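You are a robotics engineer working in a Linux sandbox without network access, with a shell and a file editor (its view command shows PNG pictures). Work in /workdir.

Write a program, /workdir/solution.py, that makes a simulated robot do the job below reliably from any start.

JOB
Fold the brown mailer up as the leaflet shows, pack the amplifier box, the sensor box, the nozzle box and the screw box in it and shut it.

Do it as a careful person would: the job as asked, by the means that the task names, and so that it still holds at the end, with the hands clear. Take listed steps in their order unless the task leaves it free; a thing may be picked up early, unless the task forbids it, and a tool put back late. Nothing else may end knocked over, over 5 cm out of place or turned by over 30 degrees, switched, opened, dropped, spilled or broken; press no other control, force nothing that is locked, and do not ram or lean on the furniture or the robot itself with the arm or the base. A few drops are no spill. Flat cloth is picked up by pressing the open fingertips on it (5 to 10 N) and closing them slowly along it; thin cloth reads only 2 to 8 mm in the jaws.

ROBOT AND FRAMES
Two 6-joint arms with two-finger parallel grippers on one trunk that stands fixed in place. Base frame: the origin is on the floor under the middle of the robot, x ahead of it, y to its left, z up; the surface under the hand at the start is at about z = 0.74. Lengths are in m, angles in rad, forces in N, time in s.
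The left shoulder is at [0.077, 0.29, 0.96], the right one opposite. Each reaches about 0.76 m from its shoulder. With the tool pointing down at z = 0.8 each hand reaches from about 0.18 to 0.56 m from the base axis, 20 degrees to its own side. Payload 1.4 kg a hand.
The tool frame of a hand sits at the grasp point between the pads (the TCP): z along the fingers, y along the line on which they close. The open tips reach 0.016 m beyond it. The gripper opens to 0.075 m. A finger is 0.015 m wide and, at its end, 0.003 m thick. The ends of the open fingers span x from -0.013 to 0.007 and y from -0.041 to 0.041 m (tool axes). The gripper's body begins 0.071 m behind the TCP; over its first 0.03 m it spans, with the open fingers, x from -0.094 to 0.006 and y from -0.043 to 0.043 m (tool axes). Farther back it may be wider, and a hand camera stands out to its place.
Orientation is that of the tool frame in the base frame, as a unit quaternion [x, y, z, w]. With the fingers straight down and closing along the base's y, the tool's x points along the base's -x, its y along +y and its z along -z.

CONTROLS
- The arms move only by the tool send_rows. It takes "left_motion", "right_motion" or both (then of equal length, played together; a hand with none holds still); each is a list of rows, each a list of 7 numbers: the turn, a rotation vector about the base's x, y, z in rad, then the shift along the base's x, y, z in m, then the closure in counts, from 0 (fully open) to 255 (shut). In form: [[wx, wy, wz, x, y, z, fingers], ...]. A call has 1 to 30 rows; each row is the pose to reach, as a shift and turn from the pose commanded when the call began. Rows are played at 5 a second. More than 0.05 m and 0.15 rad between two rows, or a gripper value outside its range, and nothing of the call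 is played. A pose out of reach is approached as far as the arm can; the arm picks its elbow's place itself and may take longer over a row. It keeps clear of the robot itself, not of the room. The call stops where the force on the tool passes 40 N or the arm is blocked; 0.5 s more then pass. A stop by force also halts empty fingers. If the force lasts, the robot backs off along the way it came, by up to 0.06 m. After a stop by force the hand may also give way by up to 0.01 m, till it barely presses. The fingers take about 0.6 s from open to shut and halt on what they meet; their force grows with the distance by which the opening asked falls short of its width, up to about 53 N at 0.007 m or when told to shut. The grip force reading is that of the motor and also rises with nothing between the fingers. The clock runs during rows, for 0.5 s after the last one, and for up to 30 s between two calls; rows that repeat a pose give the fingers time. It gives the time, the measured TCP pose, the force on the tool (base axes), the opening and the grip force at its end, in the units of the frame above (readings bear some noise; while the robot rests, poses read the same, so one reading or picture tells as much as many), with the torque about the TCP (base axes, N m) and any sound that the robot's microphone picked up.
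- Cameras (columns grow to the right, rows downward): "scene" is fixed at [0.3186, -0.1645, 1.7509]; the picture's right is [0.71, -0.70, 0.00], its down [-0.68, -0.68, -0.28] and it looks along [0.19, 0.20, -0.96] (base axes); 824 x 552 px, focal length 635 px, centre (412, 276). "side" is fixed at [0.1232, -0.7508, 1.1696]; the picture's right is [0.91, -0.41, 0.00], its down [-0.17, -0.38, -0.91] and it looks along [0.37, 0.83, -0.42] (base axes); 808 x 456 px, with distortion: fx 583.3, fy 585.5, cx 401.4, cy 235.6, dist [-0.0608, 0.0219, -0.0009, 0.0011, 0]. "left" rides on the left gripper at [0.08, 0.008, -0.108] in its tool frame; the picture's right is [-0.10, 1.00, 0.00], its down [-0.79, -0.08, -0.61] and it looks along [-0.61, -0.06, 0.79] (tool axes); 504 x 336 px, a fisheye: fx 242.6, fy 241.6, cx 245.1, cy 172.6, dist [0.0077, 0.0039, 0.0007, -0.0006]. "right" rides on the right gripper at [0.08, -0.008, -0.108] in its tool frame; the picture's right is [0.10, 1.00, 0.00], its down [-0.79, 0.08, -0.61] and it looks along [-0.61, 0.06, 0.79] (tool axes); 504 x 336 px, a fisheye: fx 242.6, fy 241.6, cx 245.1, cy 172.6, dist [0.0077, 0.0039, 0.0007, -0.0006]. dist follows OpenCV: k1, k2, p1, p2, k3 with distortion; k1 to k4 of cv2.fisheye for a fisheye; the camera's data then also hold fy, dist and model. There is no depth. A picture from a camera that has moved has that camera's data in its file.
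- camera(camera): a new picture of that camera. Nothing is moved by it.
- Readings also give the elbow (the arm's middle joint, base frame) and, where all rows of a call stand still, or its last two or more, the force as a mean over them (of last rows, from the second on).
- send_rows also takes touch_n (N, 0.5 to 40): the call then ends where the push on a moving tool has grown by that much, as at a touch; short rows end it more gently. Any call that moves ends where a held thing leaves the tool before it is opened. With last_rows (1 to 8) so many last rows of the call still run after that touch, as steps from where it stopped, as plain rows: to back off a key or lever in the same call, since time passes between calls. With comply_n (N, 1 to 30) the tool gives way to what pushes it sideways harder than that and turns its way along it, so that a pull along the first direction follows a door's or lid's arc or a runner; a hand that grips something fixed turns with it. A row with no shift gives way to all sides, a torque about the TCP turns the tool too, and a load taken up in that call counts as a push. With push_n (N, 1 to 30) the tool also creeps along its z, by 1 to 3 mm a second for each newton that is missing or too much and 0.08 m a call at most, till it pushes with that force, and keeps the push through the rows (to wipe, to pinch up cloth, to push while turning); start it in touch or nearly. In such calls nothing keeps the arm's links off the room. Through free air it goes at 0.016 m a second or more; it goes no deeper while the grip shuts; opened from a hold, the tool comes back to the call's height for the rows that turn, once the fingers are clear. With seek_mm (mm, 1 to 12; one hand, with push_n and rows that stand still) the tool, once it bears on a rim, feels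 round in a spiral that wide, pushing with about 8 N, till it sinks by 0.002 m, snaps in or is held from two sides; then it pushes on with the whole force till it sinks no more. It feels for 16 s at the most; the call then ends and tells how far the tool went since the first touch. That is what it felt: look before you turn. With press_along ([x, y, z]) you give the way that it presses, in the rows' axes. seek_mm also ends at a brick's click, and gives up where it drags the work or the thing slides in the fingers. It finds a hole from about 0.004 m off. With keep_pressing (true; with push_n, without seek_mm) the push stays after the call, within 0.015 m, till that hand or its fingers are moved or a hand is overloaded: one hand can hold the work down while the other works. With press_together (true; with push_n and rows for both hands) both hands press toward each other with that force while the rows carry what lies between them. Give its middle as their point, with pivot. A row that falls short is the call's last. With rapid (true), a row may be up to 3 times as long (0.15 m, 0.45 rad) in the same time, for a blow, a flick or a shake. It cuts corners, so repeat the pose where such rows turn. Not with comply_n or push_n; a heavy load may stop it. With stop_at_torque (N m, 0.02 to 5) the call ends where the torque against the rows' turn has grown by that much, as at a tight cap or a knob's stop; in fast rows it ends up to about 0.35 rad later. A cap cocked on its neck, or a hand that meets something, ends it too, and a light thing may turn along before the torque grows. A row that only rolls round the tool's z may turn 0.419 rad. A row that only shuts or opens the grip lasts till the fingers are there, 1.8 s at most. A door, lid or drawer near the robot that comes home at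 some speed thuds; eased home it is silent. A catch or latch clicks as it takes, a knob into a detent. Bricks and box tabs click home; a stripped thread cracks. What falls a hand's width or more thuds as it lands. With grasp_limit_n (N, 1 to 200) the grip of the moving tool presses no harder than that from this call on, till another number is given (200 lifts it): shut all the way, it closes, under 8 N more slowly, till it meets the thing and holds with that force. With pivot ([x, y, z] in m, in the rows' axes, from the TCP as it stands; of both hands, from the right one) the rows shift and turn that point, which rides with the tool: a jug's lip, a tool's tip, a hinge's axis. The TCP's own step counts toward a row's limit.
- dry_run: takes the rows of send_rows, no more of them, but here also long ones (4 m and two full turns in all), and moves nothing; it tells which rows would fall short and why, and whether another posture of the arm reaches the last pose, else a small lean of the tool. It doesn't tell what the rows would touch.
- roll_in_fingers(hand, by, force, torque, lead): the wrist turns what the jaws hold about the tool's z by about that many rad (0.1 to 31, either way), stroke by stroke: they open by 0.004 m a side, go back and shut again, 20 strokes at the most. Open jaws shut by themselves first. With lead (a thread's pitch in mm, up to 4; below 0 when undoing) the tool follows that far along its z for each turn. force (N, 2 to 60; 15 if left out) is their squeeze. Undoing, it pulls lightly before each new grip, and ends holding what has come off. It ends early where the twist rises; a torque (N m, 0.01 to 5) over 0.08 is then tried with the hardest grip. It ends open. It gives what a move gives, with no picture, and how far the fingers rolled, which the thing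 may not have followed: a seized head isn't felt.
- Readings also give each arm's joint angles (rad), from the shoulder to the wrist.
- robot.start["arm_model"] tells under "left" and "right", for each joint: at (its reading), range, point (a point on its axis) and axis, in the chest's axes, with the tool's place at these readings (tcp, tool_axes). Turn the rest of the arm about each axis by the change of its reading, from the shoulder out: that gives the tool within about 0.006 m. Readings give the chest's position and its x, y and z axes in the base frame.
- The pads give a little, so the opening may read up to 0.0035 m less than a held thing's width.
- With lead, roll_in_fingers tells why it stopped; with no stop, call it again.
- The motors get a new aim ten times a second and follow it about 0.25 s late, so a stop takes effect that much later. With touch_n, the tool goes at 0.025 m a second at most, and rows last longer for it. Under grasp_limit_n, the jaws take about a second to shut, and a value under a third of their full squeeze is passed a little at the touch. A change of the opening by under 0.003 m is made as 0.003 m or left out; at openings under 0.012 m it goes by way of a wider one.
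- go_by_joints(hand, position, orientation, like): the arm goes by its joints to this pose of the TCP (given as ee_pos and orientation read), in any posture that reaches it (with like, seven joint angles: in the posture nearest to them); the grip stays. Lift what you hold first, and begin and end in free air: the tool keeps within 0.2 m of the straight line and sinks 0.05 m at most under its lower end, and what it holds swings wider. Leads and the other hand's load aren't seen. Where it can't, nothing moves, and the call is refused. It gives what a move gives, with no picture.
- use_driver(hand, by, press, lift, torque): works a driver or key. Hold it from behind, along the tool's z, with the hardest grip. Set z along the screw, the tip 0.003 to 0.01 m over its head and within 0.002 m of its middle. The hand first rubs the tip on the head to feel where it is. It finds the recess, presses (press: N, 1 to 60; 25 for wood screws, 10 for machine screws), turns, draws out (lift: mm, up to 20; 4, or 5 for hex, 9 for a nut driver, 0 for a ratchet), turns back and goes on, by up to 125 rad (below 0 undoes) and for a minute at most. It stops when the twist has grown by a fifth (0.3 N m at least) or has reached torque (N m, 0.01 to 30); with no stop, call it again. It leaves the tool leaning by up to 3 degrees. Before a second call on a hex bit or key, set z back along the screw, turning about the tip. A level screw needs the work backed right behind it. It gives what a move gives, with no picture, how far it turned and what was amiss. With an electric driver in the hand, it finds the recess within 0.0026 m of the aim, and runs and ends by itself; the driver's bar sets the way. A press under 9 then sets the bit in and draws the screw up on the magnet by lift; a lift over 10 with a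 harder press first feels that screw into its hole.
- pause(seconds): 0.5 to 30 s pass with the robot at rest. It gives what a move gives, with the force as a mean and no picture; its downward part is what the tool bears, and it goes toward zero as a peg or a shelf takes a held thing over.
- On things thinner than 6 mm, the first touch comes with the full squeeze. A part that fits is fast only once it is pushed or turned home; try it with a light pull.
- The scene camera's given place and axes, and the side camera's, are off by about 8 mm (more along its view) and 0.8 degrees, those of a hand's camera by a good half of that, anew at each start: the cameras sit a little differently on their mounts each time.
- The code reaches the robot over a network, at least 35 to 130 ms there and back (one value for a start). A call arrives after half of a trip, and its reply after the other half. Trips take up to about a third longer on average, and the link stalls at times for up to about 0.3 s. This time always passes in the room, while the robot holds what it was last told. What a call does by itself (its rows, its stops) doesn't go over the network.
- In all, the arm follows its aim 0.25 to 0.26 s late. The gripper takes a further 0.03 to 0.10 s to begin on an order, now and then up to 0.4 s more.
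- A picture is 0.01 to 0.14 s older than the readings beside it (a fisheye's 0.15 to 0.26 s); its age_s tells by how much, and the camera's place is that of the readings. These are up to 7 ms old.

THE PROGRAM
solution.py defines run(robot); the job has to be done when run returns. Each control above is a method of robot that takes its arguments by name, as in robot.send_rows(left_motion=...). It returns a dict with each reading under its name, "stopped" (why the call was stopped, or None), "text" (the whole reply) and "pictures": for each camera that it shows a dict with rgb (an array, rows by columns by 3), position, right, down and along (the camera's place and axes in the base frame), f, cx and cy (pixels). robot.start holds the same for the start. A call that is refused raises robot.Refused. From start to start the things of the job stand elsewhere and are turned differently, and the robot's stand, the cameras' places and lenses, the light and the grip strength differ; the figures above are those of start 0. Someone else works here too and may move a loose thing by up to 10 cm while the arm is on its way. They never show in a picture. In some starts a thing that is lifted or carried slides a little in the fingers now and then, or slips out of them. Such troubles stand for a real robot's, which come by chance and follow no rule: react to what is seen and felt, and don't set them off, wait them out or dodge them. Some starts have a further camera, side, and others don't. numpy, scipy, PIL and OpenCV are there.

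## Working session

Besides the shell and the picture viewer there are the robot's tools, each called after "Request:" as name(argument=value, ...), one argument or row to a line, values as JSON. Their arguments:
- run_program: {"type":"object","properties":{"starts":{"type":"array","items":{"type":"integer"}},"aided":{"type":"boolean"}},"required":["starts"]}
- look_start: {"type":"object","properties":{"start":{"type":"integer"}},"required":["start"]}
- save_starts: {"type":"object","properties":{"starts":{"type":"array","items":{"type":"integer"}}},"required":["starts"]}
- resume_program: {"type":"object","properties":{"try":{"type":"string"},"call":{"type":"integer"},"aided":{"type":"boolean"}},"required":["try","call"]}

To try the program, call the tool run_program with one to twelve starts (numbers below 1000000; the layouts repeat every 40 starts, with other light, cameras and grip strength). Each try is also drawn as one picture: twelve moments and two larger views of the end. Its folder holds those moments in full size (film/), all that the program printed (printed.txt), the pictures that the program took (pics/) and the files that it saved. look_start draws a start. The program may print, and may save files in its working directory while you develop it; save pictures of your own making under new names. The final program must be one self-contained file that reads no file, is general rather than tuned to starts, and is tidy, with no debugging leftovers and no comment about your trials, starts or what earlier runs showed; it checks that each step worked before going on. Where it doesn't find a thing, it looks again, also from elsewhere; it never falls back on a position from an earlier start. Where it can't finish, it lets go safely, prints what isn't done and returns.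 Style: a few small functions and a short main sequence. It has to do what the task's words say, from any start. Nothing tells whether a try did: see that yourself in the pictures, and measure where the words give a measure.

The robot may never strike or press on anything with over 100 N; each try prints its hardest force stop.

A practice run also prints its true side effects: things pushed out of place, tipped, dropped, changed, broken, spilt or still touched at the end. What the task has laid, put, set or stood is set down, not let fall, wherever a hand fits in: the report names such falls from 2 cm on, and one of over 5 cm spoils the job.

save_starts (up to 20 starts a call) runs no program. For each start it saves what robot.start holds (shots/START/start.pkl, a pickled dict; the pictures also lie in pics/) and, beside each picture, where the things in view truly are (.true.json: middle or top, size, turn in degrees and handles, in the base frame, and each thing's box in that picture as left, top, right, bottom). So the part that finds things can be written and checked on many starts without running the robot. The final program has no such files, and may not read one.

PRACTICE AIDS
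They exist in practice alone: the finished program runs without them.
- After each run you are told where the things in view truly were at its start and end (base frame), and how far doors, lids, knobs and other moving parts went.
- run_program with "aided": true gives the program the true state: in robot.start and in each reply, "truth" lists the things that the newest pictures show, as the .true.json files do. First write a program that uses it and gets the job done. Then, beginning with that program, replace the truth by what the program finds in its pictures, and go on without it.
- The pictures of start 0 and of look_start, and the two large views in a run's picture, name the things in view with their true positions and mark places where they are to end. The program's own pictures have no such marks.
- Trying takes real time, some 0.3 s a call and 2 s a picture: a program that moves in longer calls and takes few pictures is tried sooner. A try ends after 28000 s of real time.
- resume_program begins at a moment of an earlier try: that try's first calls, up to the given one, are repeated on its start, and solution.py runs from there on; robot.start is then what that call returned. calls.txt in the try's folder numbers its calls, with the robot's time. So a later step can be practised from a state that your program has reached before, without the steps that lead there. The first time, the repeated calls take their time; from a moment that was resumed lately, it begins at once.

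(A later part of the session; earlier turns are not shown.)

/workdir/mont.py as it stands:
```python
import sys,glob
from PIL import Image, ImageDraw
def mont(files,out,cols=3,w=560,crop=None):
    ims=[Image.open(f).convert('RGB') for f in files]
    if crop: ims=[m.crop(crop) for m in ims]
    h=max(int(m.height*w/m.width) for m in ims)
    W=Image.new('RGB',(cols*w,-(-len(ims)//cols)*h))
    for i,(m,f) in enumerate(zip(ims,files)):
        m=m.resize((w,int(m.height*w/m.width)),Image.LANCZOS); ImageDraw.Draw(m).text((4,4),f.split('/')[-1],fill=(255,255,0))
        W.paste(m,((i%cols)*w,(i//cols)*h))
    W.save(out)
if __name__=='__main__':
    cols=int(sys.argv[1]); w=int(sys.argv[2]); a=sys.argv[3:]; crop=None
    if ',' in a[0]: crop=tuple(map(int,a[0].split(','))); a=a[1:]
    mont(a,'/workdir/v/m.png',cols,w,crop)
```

View /workdir/v/m.png

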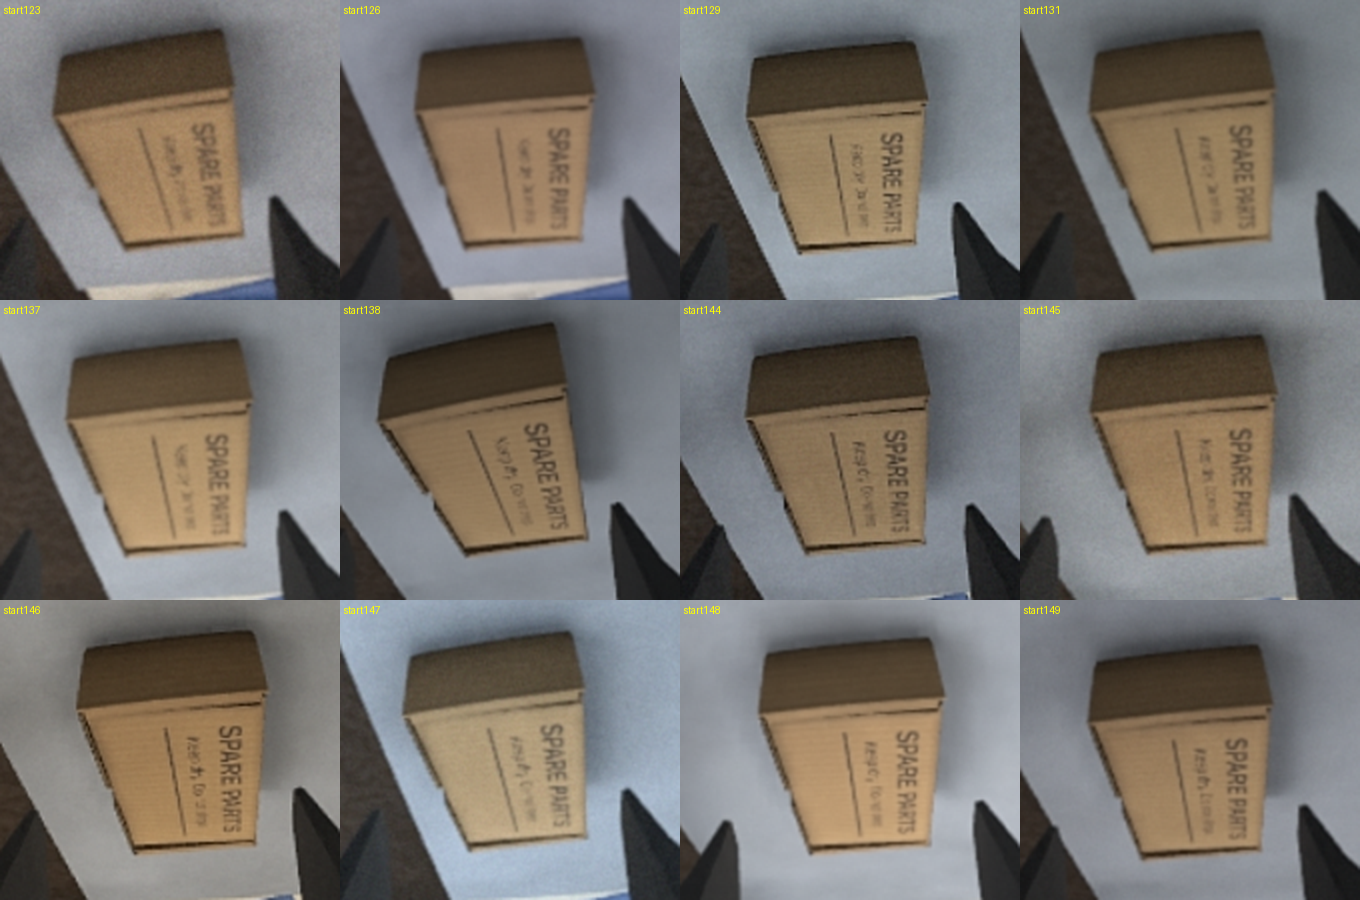

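Request:
run_program(
  starts=[30,31,32,33,34,35,36,37,38,39],
)

```text
start 30: the program ran to its end; ended at 1149 s after 411 calls; force stops 0; side effects: none; picture: runs/120_start30/film.png
truly, at the start (base frame, m): brown mailer middle [0.448, 0.085, 0.741], turned 87.0 degrees; amplifier box middle [0.433, 0.381, 0.749], turned -177.0 degrees; brown mailer inside top [0.444, 0.085, 0.743], turned 87.0 degrees; sensor box middle [0.602, 0.37, 0.749], turned 97.0 degrees; nozzle box middle [0.431, -0.211, 0.749], turned 128.0 degrees; screw box middle [0.353, -0.168, 0.749], turned -7.0 degrees; brown mailer left lid wing middle [0.278, -0.01, 0.741], turned to 0.0 degrees (shut 90.0, open 0.0); brown mailer left back ear middle [0.361, -0.024, 0.741], turned to 0.0 degrees (shut 90.0, open 0.0); brown mailer lid middle [0.283, 0.093, 0.741], turned to -0.0 degrees (shut 90.0, open 0.0); brown mailer tuck flap middle [0.206, 0.097, 0.741], turned to -0.0 degrees (shut 90.0, open 0.0); brown mailer back wall middle [0.365, 0.089, 0.741], turned to -0.0 degrees (shut 90.0, open 0.0); brown mailer left outer wall middle [0.442, -0.037, 0.741], turned to -0.0 degrees (shut 90.0, open 0.0); brown mailer left wall top middle [0.44, -0.07, 0.741], turned to 0.0 degrees (shut 90.0, open 0.0); brown mailer left inner wall middle [0.438, -0.101, 0.741], turned to 0.0 degrees (shut 90.0, open 0.0); brown mailer right lid wing middle [0.288, 0.196, 0.741], turned to 0.0 degrees (shut 90.0, open 0.0); brown mailer left front ear middle [0.524, -0.032, 0.741], turned to -0.0 degrees (shut 90.0, open 0.0)
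truly, at the end (base frame, m): brown mailer middle [0.402, 0.0, 0.741], turned -87.0 degrees; amplifier box middle [0.405, 0.054, 0.752], turned -177.0 degrees; brown mailer inside top [0.406, 0.0, 0.743], turned -87.0 degrees; sensor box middle [0.432, 0.002, 0.752], turned 94.0 degrees; nozzle box middle [0.408, -0.052, 0.752], turned -173.0 degrees; screw box middle [0.386, -0.006, 0.752], turned -99.0 degrees; blue t-shirt middle [0.478, -0.552, 0.73], its own corners (two of the hem, then the upper outer ends) [[0.555, -0.368, 0.722], [0.627, -0.443, 0.722], [0.454, -0.552, 0.733], [0.508, -0.568, 0.729]], the middle of its top edge [0.684, -0.665, 0.732], 29% lying open; spare lead coupler middle [0.238, 0.898, 0.807], turned 0.0 degrees; spare lead coupler middle [0.178, 0.916, 0.807], turned 0.0 degrees
truly, parts that move: brown mailer left lid wing turns from 90 (shut) to 0 (open) degrees: 0 at the start, 0 to 172 on the way, 93.6 at the end; brown mailer left back ear turns from 90 (shut) to 0 (open) degrees: 0 at the start, -78.8 to 148.6 on the way, 89.5 at the end; brown mailer lid turns from 90 (shut) to 0 (open) degrees: -0 at the start, -49 to 91.4 on the way, 91.2 at the end; brown mailer tuck flap turns from 90 (shut) to 0 (open) degrees: -0 at the start, -15.3 to 139.7 on the way, 88.3 at the end; brown mailer back wall turns from 90 (shut) to 0 (open) degrees: -0 at the start, -0 to 162.6 on the way, 91.2 at the end; brown mailer left outer wall turns from 90 (shut) to 0 (open) degrees: -0 at the start, -0 to 90 on the way, 89.5 at the end; brown mailer left wall top turns from 90 (shut) to 0 (open) degrees: 0 at the start, 0 to 97.8 on the way, 90 at the end; brown mailer left inner wall turns from 90 (shut) to 0 (open) degrees: 0 at the start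, 0 to 106.7 on the way, 89.3 at the end
The mailer is folded, packed and shut.

start 31: the program ran to its end; ended at 1255 s after 442 calls; force stops 0; side effects: none; picture: runs/120_start31/film.png
truly, at the start (base frame, m): brown mailer middle [0.392, -0.014, 0.741], turned -74.0 degrees; amplifier box middle [0.332, 0.285, 0.749], turned 121.0 degrees; brown mailer inside top [0.396, -0.013, 0.743], turned -74.0 degrees; sensor box middle [0.454, 0.202, 0.749], turned 10.0 degrees; nozzle box middle [0.315, -0.385, 0.749], turned -141.0 degrees; screw box middle [0.39, -0.303, 0.749], turned -172.0 degrees; brown mailer left wall top middle [0.349, 0.134, 0.741], turned to 0.0 degrees (shut 90.0, open 0.0); brown mailer left outer wall middle [0.358, 0.103, 0.741], turned to -0.0 degrees (shut 90.0, open 0.0); brown mailer left front ear middle [0.282, 0.072, 0.741], turned to -0.0 degrees (shut 90.0, open 0.0); brown mailer left inner wall middle [0.34, 0.165, 0.741], turned to 0.0 degrees (shut 90.0, open 0.0); brown mailer right inner wall middle [0.444, -0.194, 0.741], turned to 0.0 degrees (shut 90.0, open 0.0); brown mailer right front ear middle [0.345, -0.146, 0.741], turned to -0.0 degrees (shut 90.0, open 0.0); brown mailer right wall top middle [0.435, -0.163, 0.741], turned to 0.0 degrees (shut 90.0, open 0.0); brown mailer left back ear middle [0.439, 0.117, 0.741], turned to 0.0 degrees (shut 90.0, open 0.0); brown mailer right outer wall middle [0.426, -0.132, 0.741], turned to -0.0 degrees (shut 90.0, open 0.0); brown mailer front wall middle [0.313, -0.037, 0.741], turned to 0.0 degrees (shut 90.0, open 0.0)
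truly, at the end (base frame, m): brown mailer middle [0.398, -0.01, 0.741], turned -86.0 degrees; amplifier box middle [0.4, 0.046, 0.752], turned -178.0 degrees; brown mailer inside top [0.402, -0.01, 0.743], turned -86.0 degrees; sensor box middle [0.427, -0.005, 0.752], turned 90.0 degrees; nozzle box middle [0.403, -0.064, 0.752], turned -174.0 degrees; screw box middle [0.383, -0.016, 0.752], turned 94.0 degrees; spare lead coupler middle [0.238, 0.748, 0.807], turned 0.0 degrees; spare lead coupler middle [0.178, 0.766, 0.807], turned 0.0 degrees; spare lead plug middle [0.013, 0.748, 0.816], turned 0.0 degrees
truly, parts that move: brown mailer left wall top turns from 90 (shut) to 0 (open) degrees: 0 at the start, 0 to 98.1 on the way, 90.1 at the end; brown mailer left outer wall turns from 90 (shut) to 0 (open) degrees: -0 at the start, -0 to 90 on the way, 89.5 at the end; brown mailer left front ear turns from 90 (shut) to 0 (open) degrees: -0 at the start, -76.5 to 152 on the way, 89.5 at the end; brown mailer left inner wall turns from 90 (shut) to 0 (open) degrees: 0 at the start, 0 to 107.5 on the way, 89.2 at the end; brown mailer right inner wall turns from 90 (shut) to 0 (open) degrees: 0 at the start, 0 to 109 on the way, 91.7 at the end; brown mailer right front ear turns from 90 (shut) to 0 (open) degrees: -0 at the start, -76.5 to 152.6 on the way, 89.5 at the end; brown mailer right wall top turns from 90 (shut) to 0 (open) degrees: 0 at the start, 0 to 90.1 on the way, 87.5 at the end; brown mailer left back ear turns from 90 (shut) to 0 (open) degrees: 0 at the start, -78.8 to 149.7 on the way, 89.5 at the end
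The mailer is folded, packed and shut.

start 32: the program ran to its end; ended at 125 s after 94 calls; force stops 0; side effects: none; picture: runs/120_start32/film.png
truly, at the start (base frame, m): brown mailer middle [0.409, -0.005, 0.741], turned 126.0 degrees; amplifier box middle [0.283, 0.273, 0.749], turned -177.0 degrees; brown mailer inside top [0.406, -0.007, 0.743], turned 126.0 degrees; sensor box middle [0.315, 0.36, 0.749], turned -170.0 degrees; nozzle box middle [0.355, -0.352, 0.749], turned 52.0 degrees; screw box middle [0.475, -0.334, 0.749], turned 78.0 degrees; brown mailer lid middle [0.276, -0.101, 0.741], turned to -0.0 degrees (shut 90.0, open 0.0); brown mailer back wall middle [0.342, -0.054, 0.741], turned to -0.0 degrees (shut 90.0, open 0.0); brown mailer left lid wing middle [0.336, -0.185, 0.741], turned to 0.0 degrees (shut 90.0, open 0.0); brown mailer left back ear middle [0.41, -0.145, 0.741], turned to 0.0 degrees (shut 90.0, open 0.0); brown mailer tuck flap middle [0.213, -0.147, 0.741], turned to -0.0 degrees (shut 90.0, open 0.0); brown mailer right wall top middle [0.319, 0.121, 0.741], turned to 0.0 degrees (shut 90.0, open 0.0); brown mailer right outer wall middle [0.338, 0.094, 0.741], turned to -0.0 degrees (shut 90.0, open 0.0); brown mailer right inner wall middle [0.3, 0.146, 0.741], turned to 0.0 degrees (shut 90.0, open 0.0); brown mailer right back ear middle [0.277, 0.039, 0.741], turned to 0.0 degrees (shut 90.0, open 0.0); brown mailer right lid wing middle [0.215, -0.018, 0.741], turned to 0.0 degrees (shut 90.0, open 0.0)
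truly, at the end (base frame, m): brown mailer middle [0.409, -0.005, 0.741], turned 126.0 degrees; amplifier box middle [0.283, 0.273, 0.749], turned -177.0 degrees; brown mailer inside top [0.406, -0.007, 0.743], turned 126.0 degrees; sensor box middle [0.315, 0.36, 0.749], turned -170.0 degrees; nozzle box middle [0.355, -0.352, 0.749], turned 52.0 degrees; screw box middle [0.475, -0.334, 0.749], turned 78.0 degrees; spare lead coupler middle [0.188, 0.798, 0.807], turned 0.0 degrees; spare lead coupler middle [0.128, 0.816, 0.807], turned 0.0 degrees; blue t-shirt middle [0.428, -0.652, 0.73], its own corners (two of the hem, then the upper outer ends) [[0.505, -0.468, 0.722], [0.577, -0.543, 0.722], [0.404, -0.652, 0.733], [0.458, -0.668, 0.729]], the middle of its top edge [0.634, -0.765, 0.732], 29% lying open; brown mailer tuck flap middle [0.213, -0.147, 0.741], turned to -0.0 degrees (shut 90.0, open 0.0); brown mailer left lid wing middle [0.336, -0.185, 0.741], turned to 0.0 degrees (shut 90.0, open 0.0); brown mailer right inner wall middle [0.3, 0.146, 0.741], turned to 0.0 degrees (shut 90.0, open 0.0)
truly, parts that move: brown mailer lid turns from 90 (shut) to 0 (open) degrees: -0 at the start, -0 to -0 on the way, -0 at the end; brown mailer back wall turns from 90 (shut) to 0 (open) degrees: -0 at the start, -0 to -0 on the way, -0 at the end; brown mailer left lid wing turns from 90 (shut) to 0 (open) degrees: 0 at the start, 0 to 0 on the way, 0 at the end; brown mailer left back ear turns from 90 (shut) to 0 (open) degrees: 0 at the start, 0 to 0 on the way, 0 at the end; brown mailer tuck flap turns from 90 (shut) to 0 (open) degrees: -0 at the start, -0 to -0 on the way, -0 at the end; brown mailer right wall top turns from 90 (shut) to 0 (open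) degrees: 0 at the start, 0 to 0 on the way, 0 at the end; brown mailer right outer wall turns from 90 (shut) to 0 (open) degrees: -0 at the start, -0 to -0 on the way, -0 at the end; brown mailer right inner wall turns from 90 (shut) to 0 (open) degrees: 0 at the start, 0 to 0 on the way, 0 at the end
Gave up: there is no place for the amplifier box. Not done: making room, turning the blank, the back wall, the front wall, the ears, the side walls, packing the boxes, the lid's wings, shutting the lid.

start 33: the program ran to its end; ended at 1281 s after 433 calls; force stops 0; side effects: none; picture: runs/120_start33/film.png
truly, at the start (base frame, m): brown mailer middle [0.415, -0.062, 0.741], turned -20.0 degrees; amplifier box middle [0.405, 0.27, 0.749], turned 86.0 degrees; brown mailer inside top [0.416, -0.059, 0.743], turned -20.0 degrees; sensor box middle [0.309, 0.18, 0.749], turned 95.0 degrees; nozzle box middle [0.389, -0.32, 0.749], turned 125.0 degrees; screw box middle [0.507, -0.258, 0.749], turned -127.0 degrees; brown mailer front wall middle [0.386, -0.14, 0.741], turned to 0.0 degrees (shut 90.0, open 0.0); brown mailer left front ear middle [0.28, -0.1, 0.741], turned to -0.0 degrees (shut 90.0, open 0.0); brown mailer left back ear middle [0.336, 0.053, 0.741], turned to 0.0 degrees (shut 90.0, open 0.0); brown mailer left inner wall middle [0.239, 0.002, 0.741], turned to -0.0 degrees (shut 90.0, open 0.0); brown mailer left wall top middle [0.269, -0.009, 0.741], turned to -0.0 degrees (shut 90.0, open 0.0); brown mailer left outer wall middle [0.299, -0.02, 0.741], turned to -0.0 degrees (shut 90.0, open 0.0); brown mailer left lid wing middle [0.374, 0.128, 0.741], turned to 0.0 degrees (shut 90.0, open 0.0); brown mailer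 right front ear middle [0.493, -0.178, 0.741], turned to -0.0 degrees (shut 90.0, open 0.0); brown mailer back wall middle [0.443, 0.016, 0.741], turned to -0.0 degrees (shut 90.0, open 0.0); brown mailer right outer wall middle [0.53, -0.104, 0.741], turned to -0.0 degrees (shut 90.0, open 0.0)
truly, at the end (base frame, m): brown mailer middle [0.406, -0.011, 0.741], turned -84.0 degrees; amplifier box middle [0.407, 0.041, 0.752], turned 7.0 degrees; brown mailer inside top [0.41, -0.01, 0.743], turned -84.0 degrees; sensor box middle [0.435, -0.006, 0.752], turned -91.0 degrees; nozzle box middle [0.413, -0.064, 0.752], turned -172.0 degrees; screw box middle [0.39, -0.017, 0.752], turned -83.0 degrees; blue t-shirt middle [0.478, -0.602, 0.73], its own corners (two of the hem, then the upper outer ends) [[0.555, -0.418, 0.722], [0.627, -0.493, 0.722], [0.454, -0.602, 0.733], [0.508, -0.618, 0.729]], the middle of its top edge [0.684, -0.715, 0.732], 29% lying open
truly, parts that move: brown mailer front wall turns from 90 (shut) to 0 (open) degrees: 0 at the start, 0 to 162.4 on the way, 89.2 at the end; brown mailer left front ear turns from 90 (shut) to 0 (open) degrees: -0 at the start, -77.4 to 152.5 on the way, 89.5 at the end; brown mailer left back ear turns from 90 (shut) to 0 (open) degrees: 0 at the start, -78.8 to 147.1 on the way, 89.5 at the end; brown mailer left inner wall turns from 90 (shut) to 0 (open) degrees: -0 at the start, -0.1 to 110.1 on the way, 89.5 at the end; brown mailer left wall top turns from 90 (shut) to 0 (open) degrees: -0 at the start, -0 to 97.8 on the way, 89.8 at the end; brown mailer left outer wall turns from 90 (shut) to 0 (open) degrees: -0 at the start, -0 to 90 on the way, 89.5 at the end; brown mailer left lid wing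 turns from 90 (shut) to 0 (open) degrees: 0 at the start, 0 to 172 on the way, 93.5 at the end; brown mailer right front ear turns from 90 (shut) to 0 (open) degrees: -0 at the start, -77.4 to 152.9 on the way, 89.5 at the end
The mailer is folded, packed and shut.

start 34: the program ran to its end; ended at 1211 s after 430 calls; force stops 0; side effects: none; picture: runs/120_start34/film.png
truly, at the start (base frame, m): brown mailer middle [0.462, -0.076, 0.741], turned -81.0 degrees; amplifier box middle [0.38, 0.283, 0.749], turned -18.0 degrees; brown mailer inside top [0.466, -0.076, 0.743], turned -81.0 degrees; sensor box middle [0.621, 0.258, 0.749], turned -64.0 degrees; nozzle box middle [0.643, -0.342, 0.749], turned 35.0 degrees; screw box middle [0.666, -0.217, 0.749], turned -16.0 degrees; brown mailer left front ear middle [0.363, 0.023, 0.741], turned to -0.0 degrees (shut 90.0, open 0.0); brown mailer left inner wall middle [0.432, 0.108, 0.741], turned to 0.0 degrees (shut 90.0, open 0.0); brown mailer left wall top middle [0.437, 0.076, 0.741], turned to 0.0 degrees (shut 90.0, open 0.0); brown mailer left outer wall middle [0.443, 0.045, 0.741], turned to -0.0 degrees (shut 90.0, open 0.0); brown mailer front wall middle [0.381, -0.09, 0.741], turned to 0.0 degrees (shut 90.0, open 0.0); brown mailer left back ear middle [0.525, 0.049, 0.741], turned to 0.0 degrees (shut 90.0, open 0.0); brown mailer back wall middle [0.544, -0.063, 0.741], turned to -0.0 degrees (shut 90.0, open 0.0); brown mailer left lid wing middle [0.609, 0.052, 0.741], turned to 0.0 degrees (shut 90.0, open 0.0); brown mailer right front ear middle [0.4, -0.202, 0.741], turned to -0.0 degrees (shut 90.0, open 0.0); brown mailer right outer wall middle [0.482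, -0.197, 0.741], turned to -0.0 degrees (shut 90.0, open 0.0)
truly, at the end (base frame, m): brown mailer middle [0.418, -0.011, 0.741], turned -87.0 degrees; amplifier box middle [0.421, 0.046, 0.752], turned 1.0 degrees; brown mailer inside top [0.422, -0.01, 0.743], turned -87.0 degrees; sensor box middle [0.444, -0.006, 0.752], turned -92.0 degrees; nozzle box middle [0.423, -0.064, 0.752], turned 6.0 degrees; screw box middle [0.399, -0.016, 0.752], turned -88.0 degrees; spare lead coupler middle [0.288, 0.798, 0.807], turned 0.0 degrees
truly, parts that move: brown mailer left front ear turns from 90 (shut) to 0 (open) degrees: -0 at the start, -77.9 to 157.1 on the way, 89.5 at the end; brown mailer left inner wall turns from 90 (shut) to 0 (open) degrees: 0 at the start, 0 to 112.7 on the way, 93.9 at the end; brown mailer left wall top turns from 90 (shut) to 0 (open) degrees: 0 at the start, 0 to 98.2 on the way, 85.4 at the end; brown mailer left outer wall turns from 90 (shut) to 0 (open) degrees: -0 at the start, -0 to 90.1 on the way, 89.5 at the end; brown mailer front wall turns from 90 (shut) to 0 (open) degrees: 0 at the start, 0 to 162.5 on the way, 89.3 at the end; brown mailer left back ear turns from 90 (shut) to 0 (open) degrees: 0 at the start, -78.7 to 147.8 on the way, 89.5 at the end; brown mailer back wall turns from 90 (shut) to 0 (open) degrees: -0 at the start, -0 to 162.5 on the way, 91.1 at the end; brown mailer left lid wing turns from 90 (shut) to 0 (open) degrees: 0 at the start, 0 to 172 on the way, 93.7 at the end
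The mailer is folded, packed and shut.

start 35: the program ran to its end; ended at 868 s after 298 calls; force stops 2, the hardest at 40 N; side effects: none; picture: runs/120_start35/film.png
truly, at the start (base frame, m): brown mailer middle [0.477, -0.044, 0.741], turned -55.0 degrees; amplifier box middle [0.531, 0.319, 0.749], turned 134.0 degrees; brown mailer inside top [0.48, -0.042, 0.743], turned -55.0 degrees; sensor box middle [0.405, 0.25, 0.749], turned 14.0 degrees; nozzle box middle [0.615, -0.382, 0.749], turned -170.0 degrees; screw box middle [0.487, -0.252, 0.749], turned -152.0 degrees; brown mailer left inner wall middle [0.371, 0.109, 0.741], turned to 0.0 degrees (shut 90.0, open 0.0); brown mailer left wall top middle [0.389, 0.083, 0.741], turned to 0.0 degrees (shut 90.0, open 0.0); brown mailer left outer wall middle [0.407, 0.056, 0.741], turned to -0.0 degrees (shut 90.0, open 0.0); brown mailer left front ear middle [0.345, 0.002, 0.741], turned to -0.0 degrees (shut 90.0, open 0.0); brown mailer left back ear middle [0.479, 0.095, 0.741], turned to 0.0 degrees (shut 90.0, open 0.0); brown mailer left lid wing middle [0.554, 0.134, 0.741], turned to 0.0 degrees (shut 90.0, open 0.0); brown mailer front wall middle [0.409, -0.092, 0.741], turned to 0.0 degrees (shut 90.0, open 0.0); brown mailer back wall middle [0.546, 0.003, 0.741], turned to -0.0 degrees (shut 90.0, open 0.0); brown mailer lid middle [0.612, 0.049, 0.741], turned to -0.0 degrees (shut 90.0, open 0.0); brown mailer right front ear middle [0.475, -0.184, 0.741], turned to -0.0 degrees (shut 90.0, open 0.0)
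truly, at the end (base frame, m): brown mailer middle [0.429, 0.01, 0.741], turned -86.0 degrees; amplifier box middle [0.585, 0.325, 0.749], turned 180.0 degrees; brown mailer inside top [0.433, 0.011, 0.743], turned -86.0 degrees; sensor box middle [0.666, 0.247, 0.749], turned 91.0 degrees; nozzle box middle [0.615, -0.382, 0.749], turned -170.0 degrees; screw box middle [0.488, -0.368, 0.749], turned -90.0 degrees
truly, parts that move: brown mailer left inner wall turns from 90 (shut) to 0 (open) degrees: 0 at the start, 0 to 0 on the way, -0 at the end; brown mailer left wall top turns from 90 (shut) to 0 (open) degrees: 0 at the start, -0.1 to 0 on the way, -0.1 at the end; brown mailer left outer wall turns from 90 (shut) to 0 (open) degrees: -0 at the start, -0.3 to 0.4 on the way, 0.1 at the end; brown mailer left front ear turns from 90 (shut) to 0 (open) degrees: -0 at the start, -78.2 to 152.6 on the way, 90.8 at the end; brown mailer left back ear turns from 90 (shut) to 0 (open) degrees: 0 at the start, -78.8 to 143.8 on the way, 85.3 at the end; brown mailer left lid wing turns from 90 (shut) to 0 (open) degrees: 0 at the start, 0 to 0.1 on the way, 0 at the end; brown mailer front wall turns from 90 (shut) to 0 (open) degrees: 0 at the start, 0 to 162.6 on the way, 79.7 at the end; brown mailer back wall turns from 90 (shut) to 0 (open) degrees: -0 at the start, -0 to 162.6 on the way, 83.1 at the end
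A step did not go through: stopped in row 22 (right hand): the force on the tool passed its limit at 40 N (the readings are from after the stop); the commanded pose is now the measured one.
A step did not go through: stopped in row 22 (right hand): the force on the tool passed its limit at 40 N (the readings are from after the stop); the commanded pose is now the measured one.
Gave up: it does not stay folded. Not done: the ears, the side walls, packing the boxes, the lid's wings, shutting the lid.

start 36: the program ran to its end; ended at 1213 s after 440 calls; force stops 0; side effects: none; picture: runs/120_start36/film.png
truly, at the start (base frame, m): brown mailer middle [0.325, -0.026, 0.741], turned -92.0 degrees; amplifier box middle [0.547, 0.291, 0.749], turned 171.0 degrees; brown mailer inside top [0.329, -0.026, 0.743], turned -92.0 degrees; sensor box middle [0.397, 0.28, 0.749], turned -36.0 degrees; nozzle box middle [0.483, -0.259, 0.749], turned -179.0 degrees; screw box middle [0.262, -0.297, 0.749], turned 68.0 degrees; brown mailer right wall top middle [0.319, -0.181, 0.741], turned to 0.0 degrees (shut 90.0, open 0.0); brown mailer right outer wall middle [0.32, -0.149, 0.741], turned to -0.0 degrees (shut 90.0, open 0.0); brown mailer right back ear middle [0.402, -0.143, 0.741], turned to 0.0 degrees (shut 90.0, open 0.0); brown mailer right inner wall middle [0.317, -0.213, 0.741], turned to 0.0 degrees (shut 90.0, open 0.0); brown mailer right front ear middle [0.239, -0.136, 0.741], turned to -0.0 degrees (shut 90.0, open 0.0); brown mailer right lid wing middle [0.486, -0.136, 0.741], turned to 0.0 degrees (shut 90.0, open 0.0); brown mailer left wall top middle [0.331, 0.129, 0.741], turned to 0.0 degrees (shut 90.0, open 0.0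); brown mailer left outer wall middle [0.33, 0.096, 0.741], turned to -0.0 degrees (shut 90.0, open 0.0); brown mailer left inner wall middle [0.332, 0.16, 0.741], turned to 0.0 degrees (shut 90.0, open 0.0); brown mailer back wall middle [0.408, -0.03, 0.741], turned to -0.0 degrees (shut 90.0, open 0.0)
truly, at the end (base frame, m): brown mailer middle [0.398, -0.008, 0.741], turned -87.0 degrees; amplifier box middle [0.397, 0.046, 0.752], turned -180.0 degrees; brown mailer inside top [0.402, -0.007, 0.743], turned -87.0 degrees; sensor box middle [0.425, -0.003, 0.752], turned -93.0 degrees; nozzle box middle [0.401, -0.06, 0.752], turned -174.0 degrees; screw box middle [0.379, -0.013, 0.752], turned -86.0 degrees; blue t-shirt middle [0.428, -0.652, 0.73], its own corners (two of the hem, then the upper outer ends) [[0.505, -0.468, 0.722], [0.577, -0.543, 0.722], [0.404, -0.652, 0.733], [0.458, -0.668, 0.729]], the middle of its top edge [0.634, -0.765, 0.732], 29% lying open
truly, parts that move: brown mailer right wall top turns from 90 (shut) to 0 (open) degrees: 0 at the start, -0.1 to 96.6 on the way, 88.6 at the end; brown mailer right outer wall turns from 90 (shut) to 0 (open) degrees: -0 at the start, -0 to 90.4 on the way, 89.5 at the end; brown mailer right back ear turns from 90 (shut) to 0 (open) degrees: 0 at the start, -78.6 to 146.4 on the way, 89.5 at the end; brown mailer right inner wall turns from 90 (shut) to 0 (open) degrees: 0 at the start, 0 to 108.6 on the way, 90.6 at the end; brown mailer right front ear turns from 90 (shut) to 0 (open) degrees: -0 at the start, -77.8 to 155.1 on the way, 89.5 at the end; brown mailer right lid wing turns from 90 (shut) to 0 (open) degrees: 0 at the start, 0 to 172 on the way, 93.8 at the end; brown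 mailer left wall top turns from 90 (shut) to 0 (open) degrees: 0 at the start, -0.2 to 98.4 on the way, 89.7 at the end; brown mailer left outer wall turns from 90 (shut) to 0 (open) degrees: -0 at the start, -0.1 to 90 on the way, 89.5 at the end
The mailer is folded, packed and shut.

start 37: the program ran to its end; ended at 1257 s after 436 calls; force stops 0; side effects: none; picture: runs/120_start37/film.png
truly, at the start (base frame, m): brown mailer middle [0.342, 0.077, 0.741], turned -70.0 degrees; amplifier box middle [0.409, 0.291, 0.749], turned -175.0 degrees; brown mailer inside top [0.346, 0.079, 0.743], turned -70.0 degrees; sensor box middle [0.602, 0.361, 0.749], turned 115.0 degrees; nozzle box middle [0.277, -0.231, 0.749], turned 78.0 degrees; screw box middle [0.61, -0.2, 0.749], turned 46.0 degrees; brown mailer right front ear middle [0.303, -0.057, 0.741], turned to -0.0 degrees (shut 90.0, open 0.0); brown mailer front wall middle [0.264, 0.049, 0.741], turned to 0.0 degrees (shut 90.0, open 0.0); brown mailer right outer wall middle [0.383, -0.038, 0.741], turned to -0.0 degrees (shut 90.0, open 0.0); brown mailer right wall top middle [0.394, -0.068, 0.741], turned to 0.0 degrees (shut 90.0, open 0.0); brown mailer right inner wall middle [0.405, -0.098, 0.741], turned to 0.0 degrees (shut 90.0, open 0.0); brown mailer right back ear middle [0.457, -0.002, 0.741], turned to 0.0 degrees (shut 90.0, open 0.0); brown mailer left front ear middle [0.227, 0.157, 0.741], turned to -0.0 degrees (shut 90.0, open 0.0); brown mailer back wall middle [0.42, 0.105, 0.741], turned to -0.0 degrees (shut 90.0, open 0.0); brown mailer left outer wall middle [0.301, 0.193, 0.741], turned to -0.0 degrees (shut 90.0, open 0.0); brown mailer left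 inner wall middle [0.279, 0.253, 0.741], turned to 0.0 degrees (shut 90.0, open 0.0)
truly, at the end (base frame, m): brown mailer middle [0.391, -0.003, 0.741], turned -85.0 degrees; amplifier box middle [0.394, 0.053, 0.752], turned -178.0 degrees; brown mailer inside top [0.395, -0.003, 0.743], turned -85.0 degrees; sensor box middle [0.417, 0.003, 0.752], turned 90.0 degrees; nozzle box middle [0.402, -0.055, 0.752], turned 8.0 degrees; screw box middle [0.372, -0.01, 0.752], turned 95.0 degrees; blue t-shirt middle [0.428, -0.602, 0.73], its own corners (two of the hem, then the upper outer ends) [[0.505, -0.418, 0.722], [0.577, -0.493, 0.722], [0.404, -0.602, 0.733], [0.458, -0.618, 0.729]], the middle of its top edge [0.634, -0.715, 0.732], 29% lying open; spare lead plug middle [-0.037, 0.848, 0.816], turned 0.0 degrees
truly, parts that move: brown mailer right front ear turns from 90 (shut) to 0 (open) degrees: -0 at the start, -77 to 155.7 on the way, 89.5 at the end; brown mailer front wall turns from 90 (shut) to 0 (open) degrees: 0 at the start, 0 to 162.2 on the way, 89.2 at the end; brown mailer right outer wall turns from 90 (shut) to 0 (open) degrees: -0 at the start, -0 to 90 on the way, 89.5 at the end; brown mailer right wall top turns from 90 (shut) to 0 (open) degrees: 0 at the start, -0.2 to 98.1 on the way, 89.7 at the end; brown mailer right inner wall turns from 90 (shut) to 0 (open) degrees: 0 at the start, 0 to 110.3 on the way, 89.5 at the end; brown mailer right back ear turns from 90 (shut) to 0 (open) degrees: 0 at the start, -78.3 to 144 on the way, 89.5 at the end; brown mailer left front ear turns from 90 (shut) to 0 (open) degrees: -0 at the start, -77 to 154.3 on the way, 89.5 at the end; brown mailer back wall turns from 90 (shut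) to 0 (open) degrees: -0 at the start, -0.1 to 162.4 on the way, 91.3 at the end
A step did not go through: the box has been moved.
The mailer is folded, packed and shut.

start 38: the program ran to its end; ended at 1348 s after 463 calls; force stops 0; side effects: none; picture: runs/120_start38/film.png
truly, at the start (base frame, m): brown mailer middle [0.485, -0.1, 0.741], turned -68.0 degrees; amplifier box middle [0.521, 0.146, 0.749], turned -26.0 degrees; brown mailer inside top [0.489, -0.099, 0.743], turned -68.0 degrees; sensor box middle [0.675, 0.127, 0.749], turned 12.0 degrees; nozzle box middle [0.426, -0.332, 0.749], turned 70.0 degrees; screw box middle [0.439, -0.417, 0.749], turned 70.0 degrees; brown mailer front wall middle [0.409, -0.131, 0.741], turned to 0.0 degrees (shut 90.0, open 0.0); brown mailer right front ear middle [0.452, -0.236, 0.741], turned to -0.0 degrees (shut 90.0, open 0.0); brown mailer left front ear middle [0.367, -0.025, 0.741], turned to -0.0 degrees (shut 90.0, open 0.0); brown mailer right outer wall middle [0.531, -0.214, 0.741], turned to -0.0 degrees (shut 90.0, open 0.0); brown mailer right wall top middle [0.543, -0.244, 0.741], turned to 0.0 degrees (shut 90.0, open 0.0); spare lead coupler middle [0.338, 0.748, 0.807], turned 0.0 degrees; brown mailer right inner wall middle [0.555, -0.273, 0.741], turned to 0.0 degrees (shut 90.0, open 0.0); spare lead coupler middle [0.278, 0.766, 0.807], turned 0.0 degrees; brown mailer left outer wall middle [0.44, 0.014, 0.741], turned to -0.0 degrees (shut 90.0, open 0.0); brown mailer right back ear middle [0.604, -0.175, 0.741], turned to 0.0 degrees (shut 90.0, open 0.0)
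truly, at the end (base frame, m): brown mailer middle [0.468, -0.015, 0.741], turned -84.0 degrees; amplifier box middle [0.467, 0.039, 0.752], turned 5.0 degrees; brown mailer inside top [0.472, -0.014, 0.743], turned -84.0 degrees; sensor box middle [0.495, -0.014, 0.752], turned 95.0 degrees; nozzle box middle [0.471, -0.069, 0.752], turned 8.0 degrees; screw box middle [0.45, -0.021, 0.752], turned 95.0 degrees; spare lead plug middle [0.113, 0.748, 0.816], turned 0.0 degrees; spare lead plug middle [0.153, 0.766, 0.816], turned 0.0 degrees; spare lead coupler middle [0.278, 0.766, 0.807], turned 0.0 degrees; spare lead coupler middle [0.338, 0.748, 0.807], turned 0.0 degrees
truly, parts that move: brown mailer front wall turns from 90 (shut) to 0 (open) degrees: 0 at the start, 0 to 162.5 on the way, 89.3 at the end; brown mailer right front ear turns from 90 (shut) to 0 (open) degrees: -0 at the start, -77.7 to 154.3 on the way, 89.5 at the end; brown mailer left front ear turns from 90 (shut) to 0 (open) degrees: -0 at the start, -77.7 to 153.3 on the way, 89.5 at the end; brown mailer right outer wall turns from 90 (shut) to 0 (open) degrees: -0 at the start, -0 to 90.6 on the way, 89.6 at the end; brown mailer right wall top turns from 90 (shut) to 0 (open) degrees: 0 at the start, -0.1 to 82.1 on the way, 79.7 at the end; brown mailer right inner wall turns from 90 (shut) to 0 (open) degrees: 0 at the start, 0 to 134.7 on the way, 99.1 at the end; brown mailer left outer wall turns from 90 (shut) to 0 (open) degrees: -0 at the start, -0.2 to 90 on the way, 89.5 at the end; brown mailer right back ear turns from 90 (shut) to 0 (open) degrees: 0 at the start, -78.8 to 145.6 on the way, 89.5 at the end
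A step did not go through: the tabs have not clicked in.
The mailer is folded, packed and shut.

start 39: the program ran to its end; ended at 1289 s after 443 calls; force stops 0; side effects: none; picture: runs/120_start39/film.png
truly, at the start (base frame, m): brown mailer middle [0.429, -0.086, 0.741], turned -89.0 degrees; amplifier box middle [0.318, 0.228, 0.749], turned 60.0 degrees; brown mailer inside top [0.433, -0.086, 0.743], turned -89.0 degrees; sensor box middle [0.467, 0.251, 0.749], turned 76.0 degrees; nozzle box middle [0.536, -0.337, 0.749], turned 140.0 degrees; screw box middle [0.524, -0.456, 0.749], turned 61.0 degrees; brown mailer left front ear middle [0.345, 0.027, 0.741], turned to -0.0 degrees (shut 90.0, open 0.0); brown mailer left wall top middle [0.426, 0.069, 0.741], turned to 0.0 degrees (shut 90.0, open 0.0); brown mailer left inner wall middle [0.426, 0.101, 0.741], turned to 0.0 degrees (shut 90.0, open 0.0); brown mailer left outer wall middle [0.427, 0.037, 0.741], turned to -0.0 degrees (shut 90.0, open 0.0); brown mailer front wall middle [0.346, -0.087, 0.741], turned to 0.0 degrees (shut 90.0, open 0.0); brown mailer left back ear middle [0.509, 0.029, 0.741], turned to 0.0 degrees (shut 90.0, open 0.0); brown mailer right front ear middle [0.349, -0.201, 0.741], turned to -0.0 degrees (shut 90.0, open 0.0); brown mailer back wall middle [0.512, -0.085, 0.741], turned to -0.0 degrees (shut 90.0, open 0.0); brown mailer right outer wall middle [0.43, -0.208, 0.741], turned to -0.0 degrees (shut 90.0, open 0.0); brown mailer right inner wall middle [0.431, -0.272, 0.741], turned to 0.0 degrees (shut 90.0, open 0.0)
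truly, at the end (base frame, m): brown mailer middle [0.401, -0.009, 0.741], turned -85.0 degrees; amplifier box middle [0.404, 0.046, 0.752], turned 3.0 degrees; brown mailer inside top [0.405, -0.008, 0.743], turned -85.0 degrees; sensor box middle [0.431, -0.003, 0.752], turned 90.0 degrees; nozzle box middle [0.409, -0.062, 0.752], turned -172.0 degrees; screw box middle [0.384, -0.014, 0.752], turned 95.0 degrees; spare lead coupler middle [0.238, 0.698, 0.807], turned 0.0 degrees; spare lead coupler middle [0.178, 0.716, 0.807], turned 0.0 degrees; spare lead plug middle [0.053, 0.716, 0.816], turned 0.0 degrees; spare lead plug middle [0.013, 0.698, 0.816], turned 0.0 degrees
truly, parts that move: brown mailer left front ear turns from 90 (shut) to 0 (open) degrees: -0 at the start, -76.8 to 151.5 on the way, 89.5 at the end; brown mailer left wall top turns from 90 (shut) to 0 (open) degrees: 0 at the start, -0.1 to 98 on the way, 87.6 at the end; brown mailer left inner wall turns from 90 (shut) to 0 (open) degrees: 0 at the start, 0 to 110.4 on the way, 91.7 at the end; brown mailer left outer wall turns from 90 (shut) to 0 (open) degrees: -0 at the start, -0 to 90 on the way, 89.5 at the end; brown mailer front wall turns from 90 (shut) to 0 (open) degrees: 0 at the start, 0 to 162.2 on the way, 89.3 at the end; brown mailer left back ear turns from 90 (shut) to 0 (open) degrees: 0 at the start, -78.3 to 145.9 on the way, 89.5 at the end; brown mailer right front ear turns from 90 (shut) to 0 (open) degrees: -0 at the start, -76.8 to 151.8 on the way, 89.5 at the end; brown mailer back wall turns from 90 (shut) to 0 (open) degrees: -0 at the start, -0 to 162.3 on the way, 91.2 at the end
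The mailer is folded, packed and shut.
```

View /workdir/runs/120_start35/film.png

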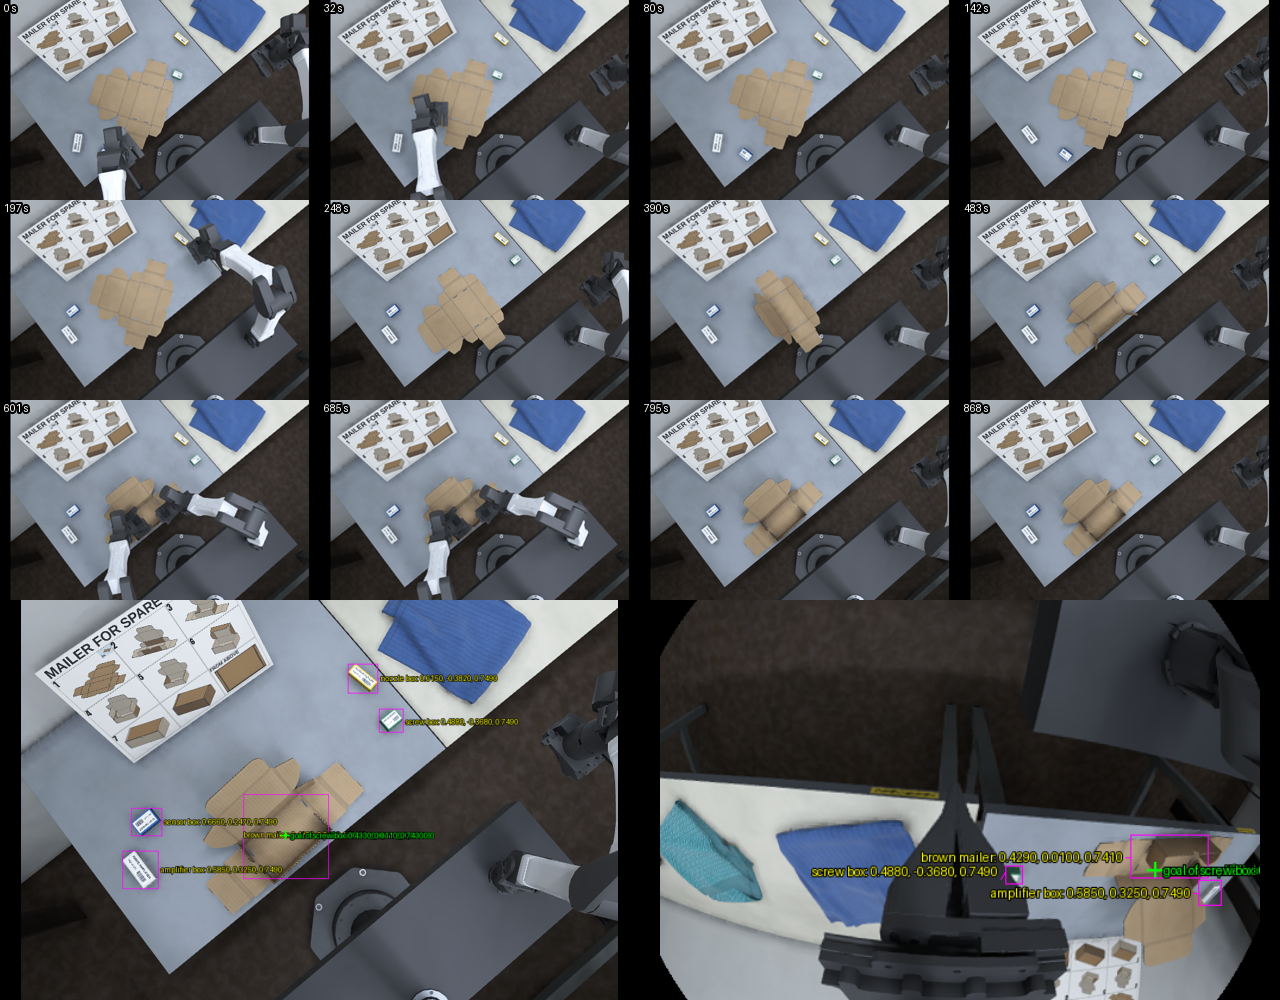

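```bash
cd /workdir; ls runs/120_start35/pics | grep png | tail -14 | tr '\n' ' '; sed -n '205,298p' runs/120_start35/calls.txt | awk '{printf "%s:%s:%s ",$1,$2,substr($4,1,4)}'; ls runs/120_start32/pics | grep png | tail -5
```

```text
140_right.png 150_scene.png 151_scene.png 157_scene.png 162_scene.png 205_scene.png 225_scene.png 246_scene.png 253_scene.png 270_scene.png 287_scene.png 304_scene.png 321_scene.png 338_scene.png 205:414.6:send 206:415.4:send 207:416.8:send 208:420.5:send 209:422.4:send 210:442.9:paus 211:446.2:send 212:448.0:send 213:453.1:send 214:453.2:came 215:467.2:send 216:470.6:send 217:475.0:send 218:479.2:send 219:483.2:send 220:483.2:came 221:490.6:send 222:494.9:send 223:500.0:send 224:502.9:send 225:518.4:paus 226:520.2:send 227:521.8:send 228:526.8:send 229:531.9:send 230:547.5:paus 231:550.7:send 232:552.3:send 233:557.3:send 234:561.3:send 235:561.4:came 236:573.7:send 237:577.6:send 238:582.7:send 239:585.5:send 240:601.1:paus 241:602.9:send 242:604.5:send 243:609.8:send 244:614.9:send 245:630.4:paus 246:633.7:send 247:635.3:send 248:640.3:send 249:644.2:send 250:644.2:came 251:657.0:send 252:661.5:send 253:666.6:send 254:669.4:send 255:684.9:paus 256:686.8:send 257:688.3:send 258:693.5:send 259:698.5:send 260:714.2:paus 261:717.5:send 262:719.1:send 263:723.6:send 264:729.6:send 265:729.7:came 266:740.2:send 267:744.7:send 268:749.9:send 269:752.8:send 270:768.4:paus 271:770.2:send 272:771.8:send 273:777.0:send 274:781.9:send 275:783.0:send 276:784.5:send 277:789.4:send 278:793.5:send 279:794.3:go_b 280:795.1:go_b 281:795.2:came 282:805.7:send 283:809.5:send 284:814.6:send 285:817.4:send 286:832.9:paus 287:834.8:send 288:836.4:send 289:841.6:send 290:846.5:send 291:847.7:send 292:849.1:send 293:853.7:send 294:857.8:send 295:858.7:go_b 296:859.5:go_b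 297:859.6:came 298:868.0:send 094_right.png
098_right.png
101_right.png
106_scene.png
107_scene.png
```

```bash
cd /workdir && d=runs/120_start35/pics; python3 mont.py 3 460 260,170,560,450 $d/253_scene.png $d/270_scene.png $d/287_scene.png $d/304_scene.png $d/321_scene.png $d/338_scene.png; cp v/m.png v/m1.png; python3 mont.py 2 640 runs/120_start35/film/08*.png runs/120_start35/film/09*.png; cp v/m.png v/m2.png
```

```text
(no output)
```

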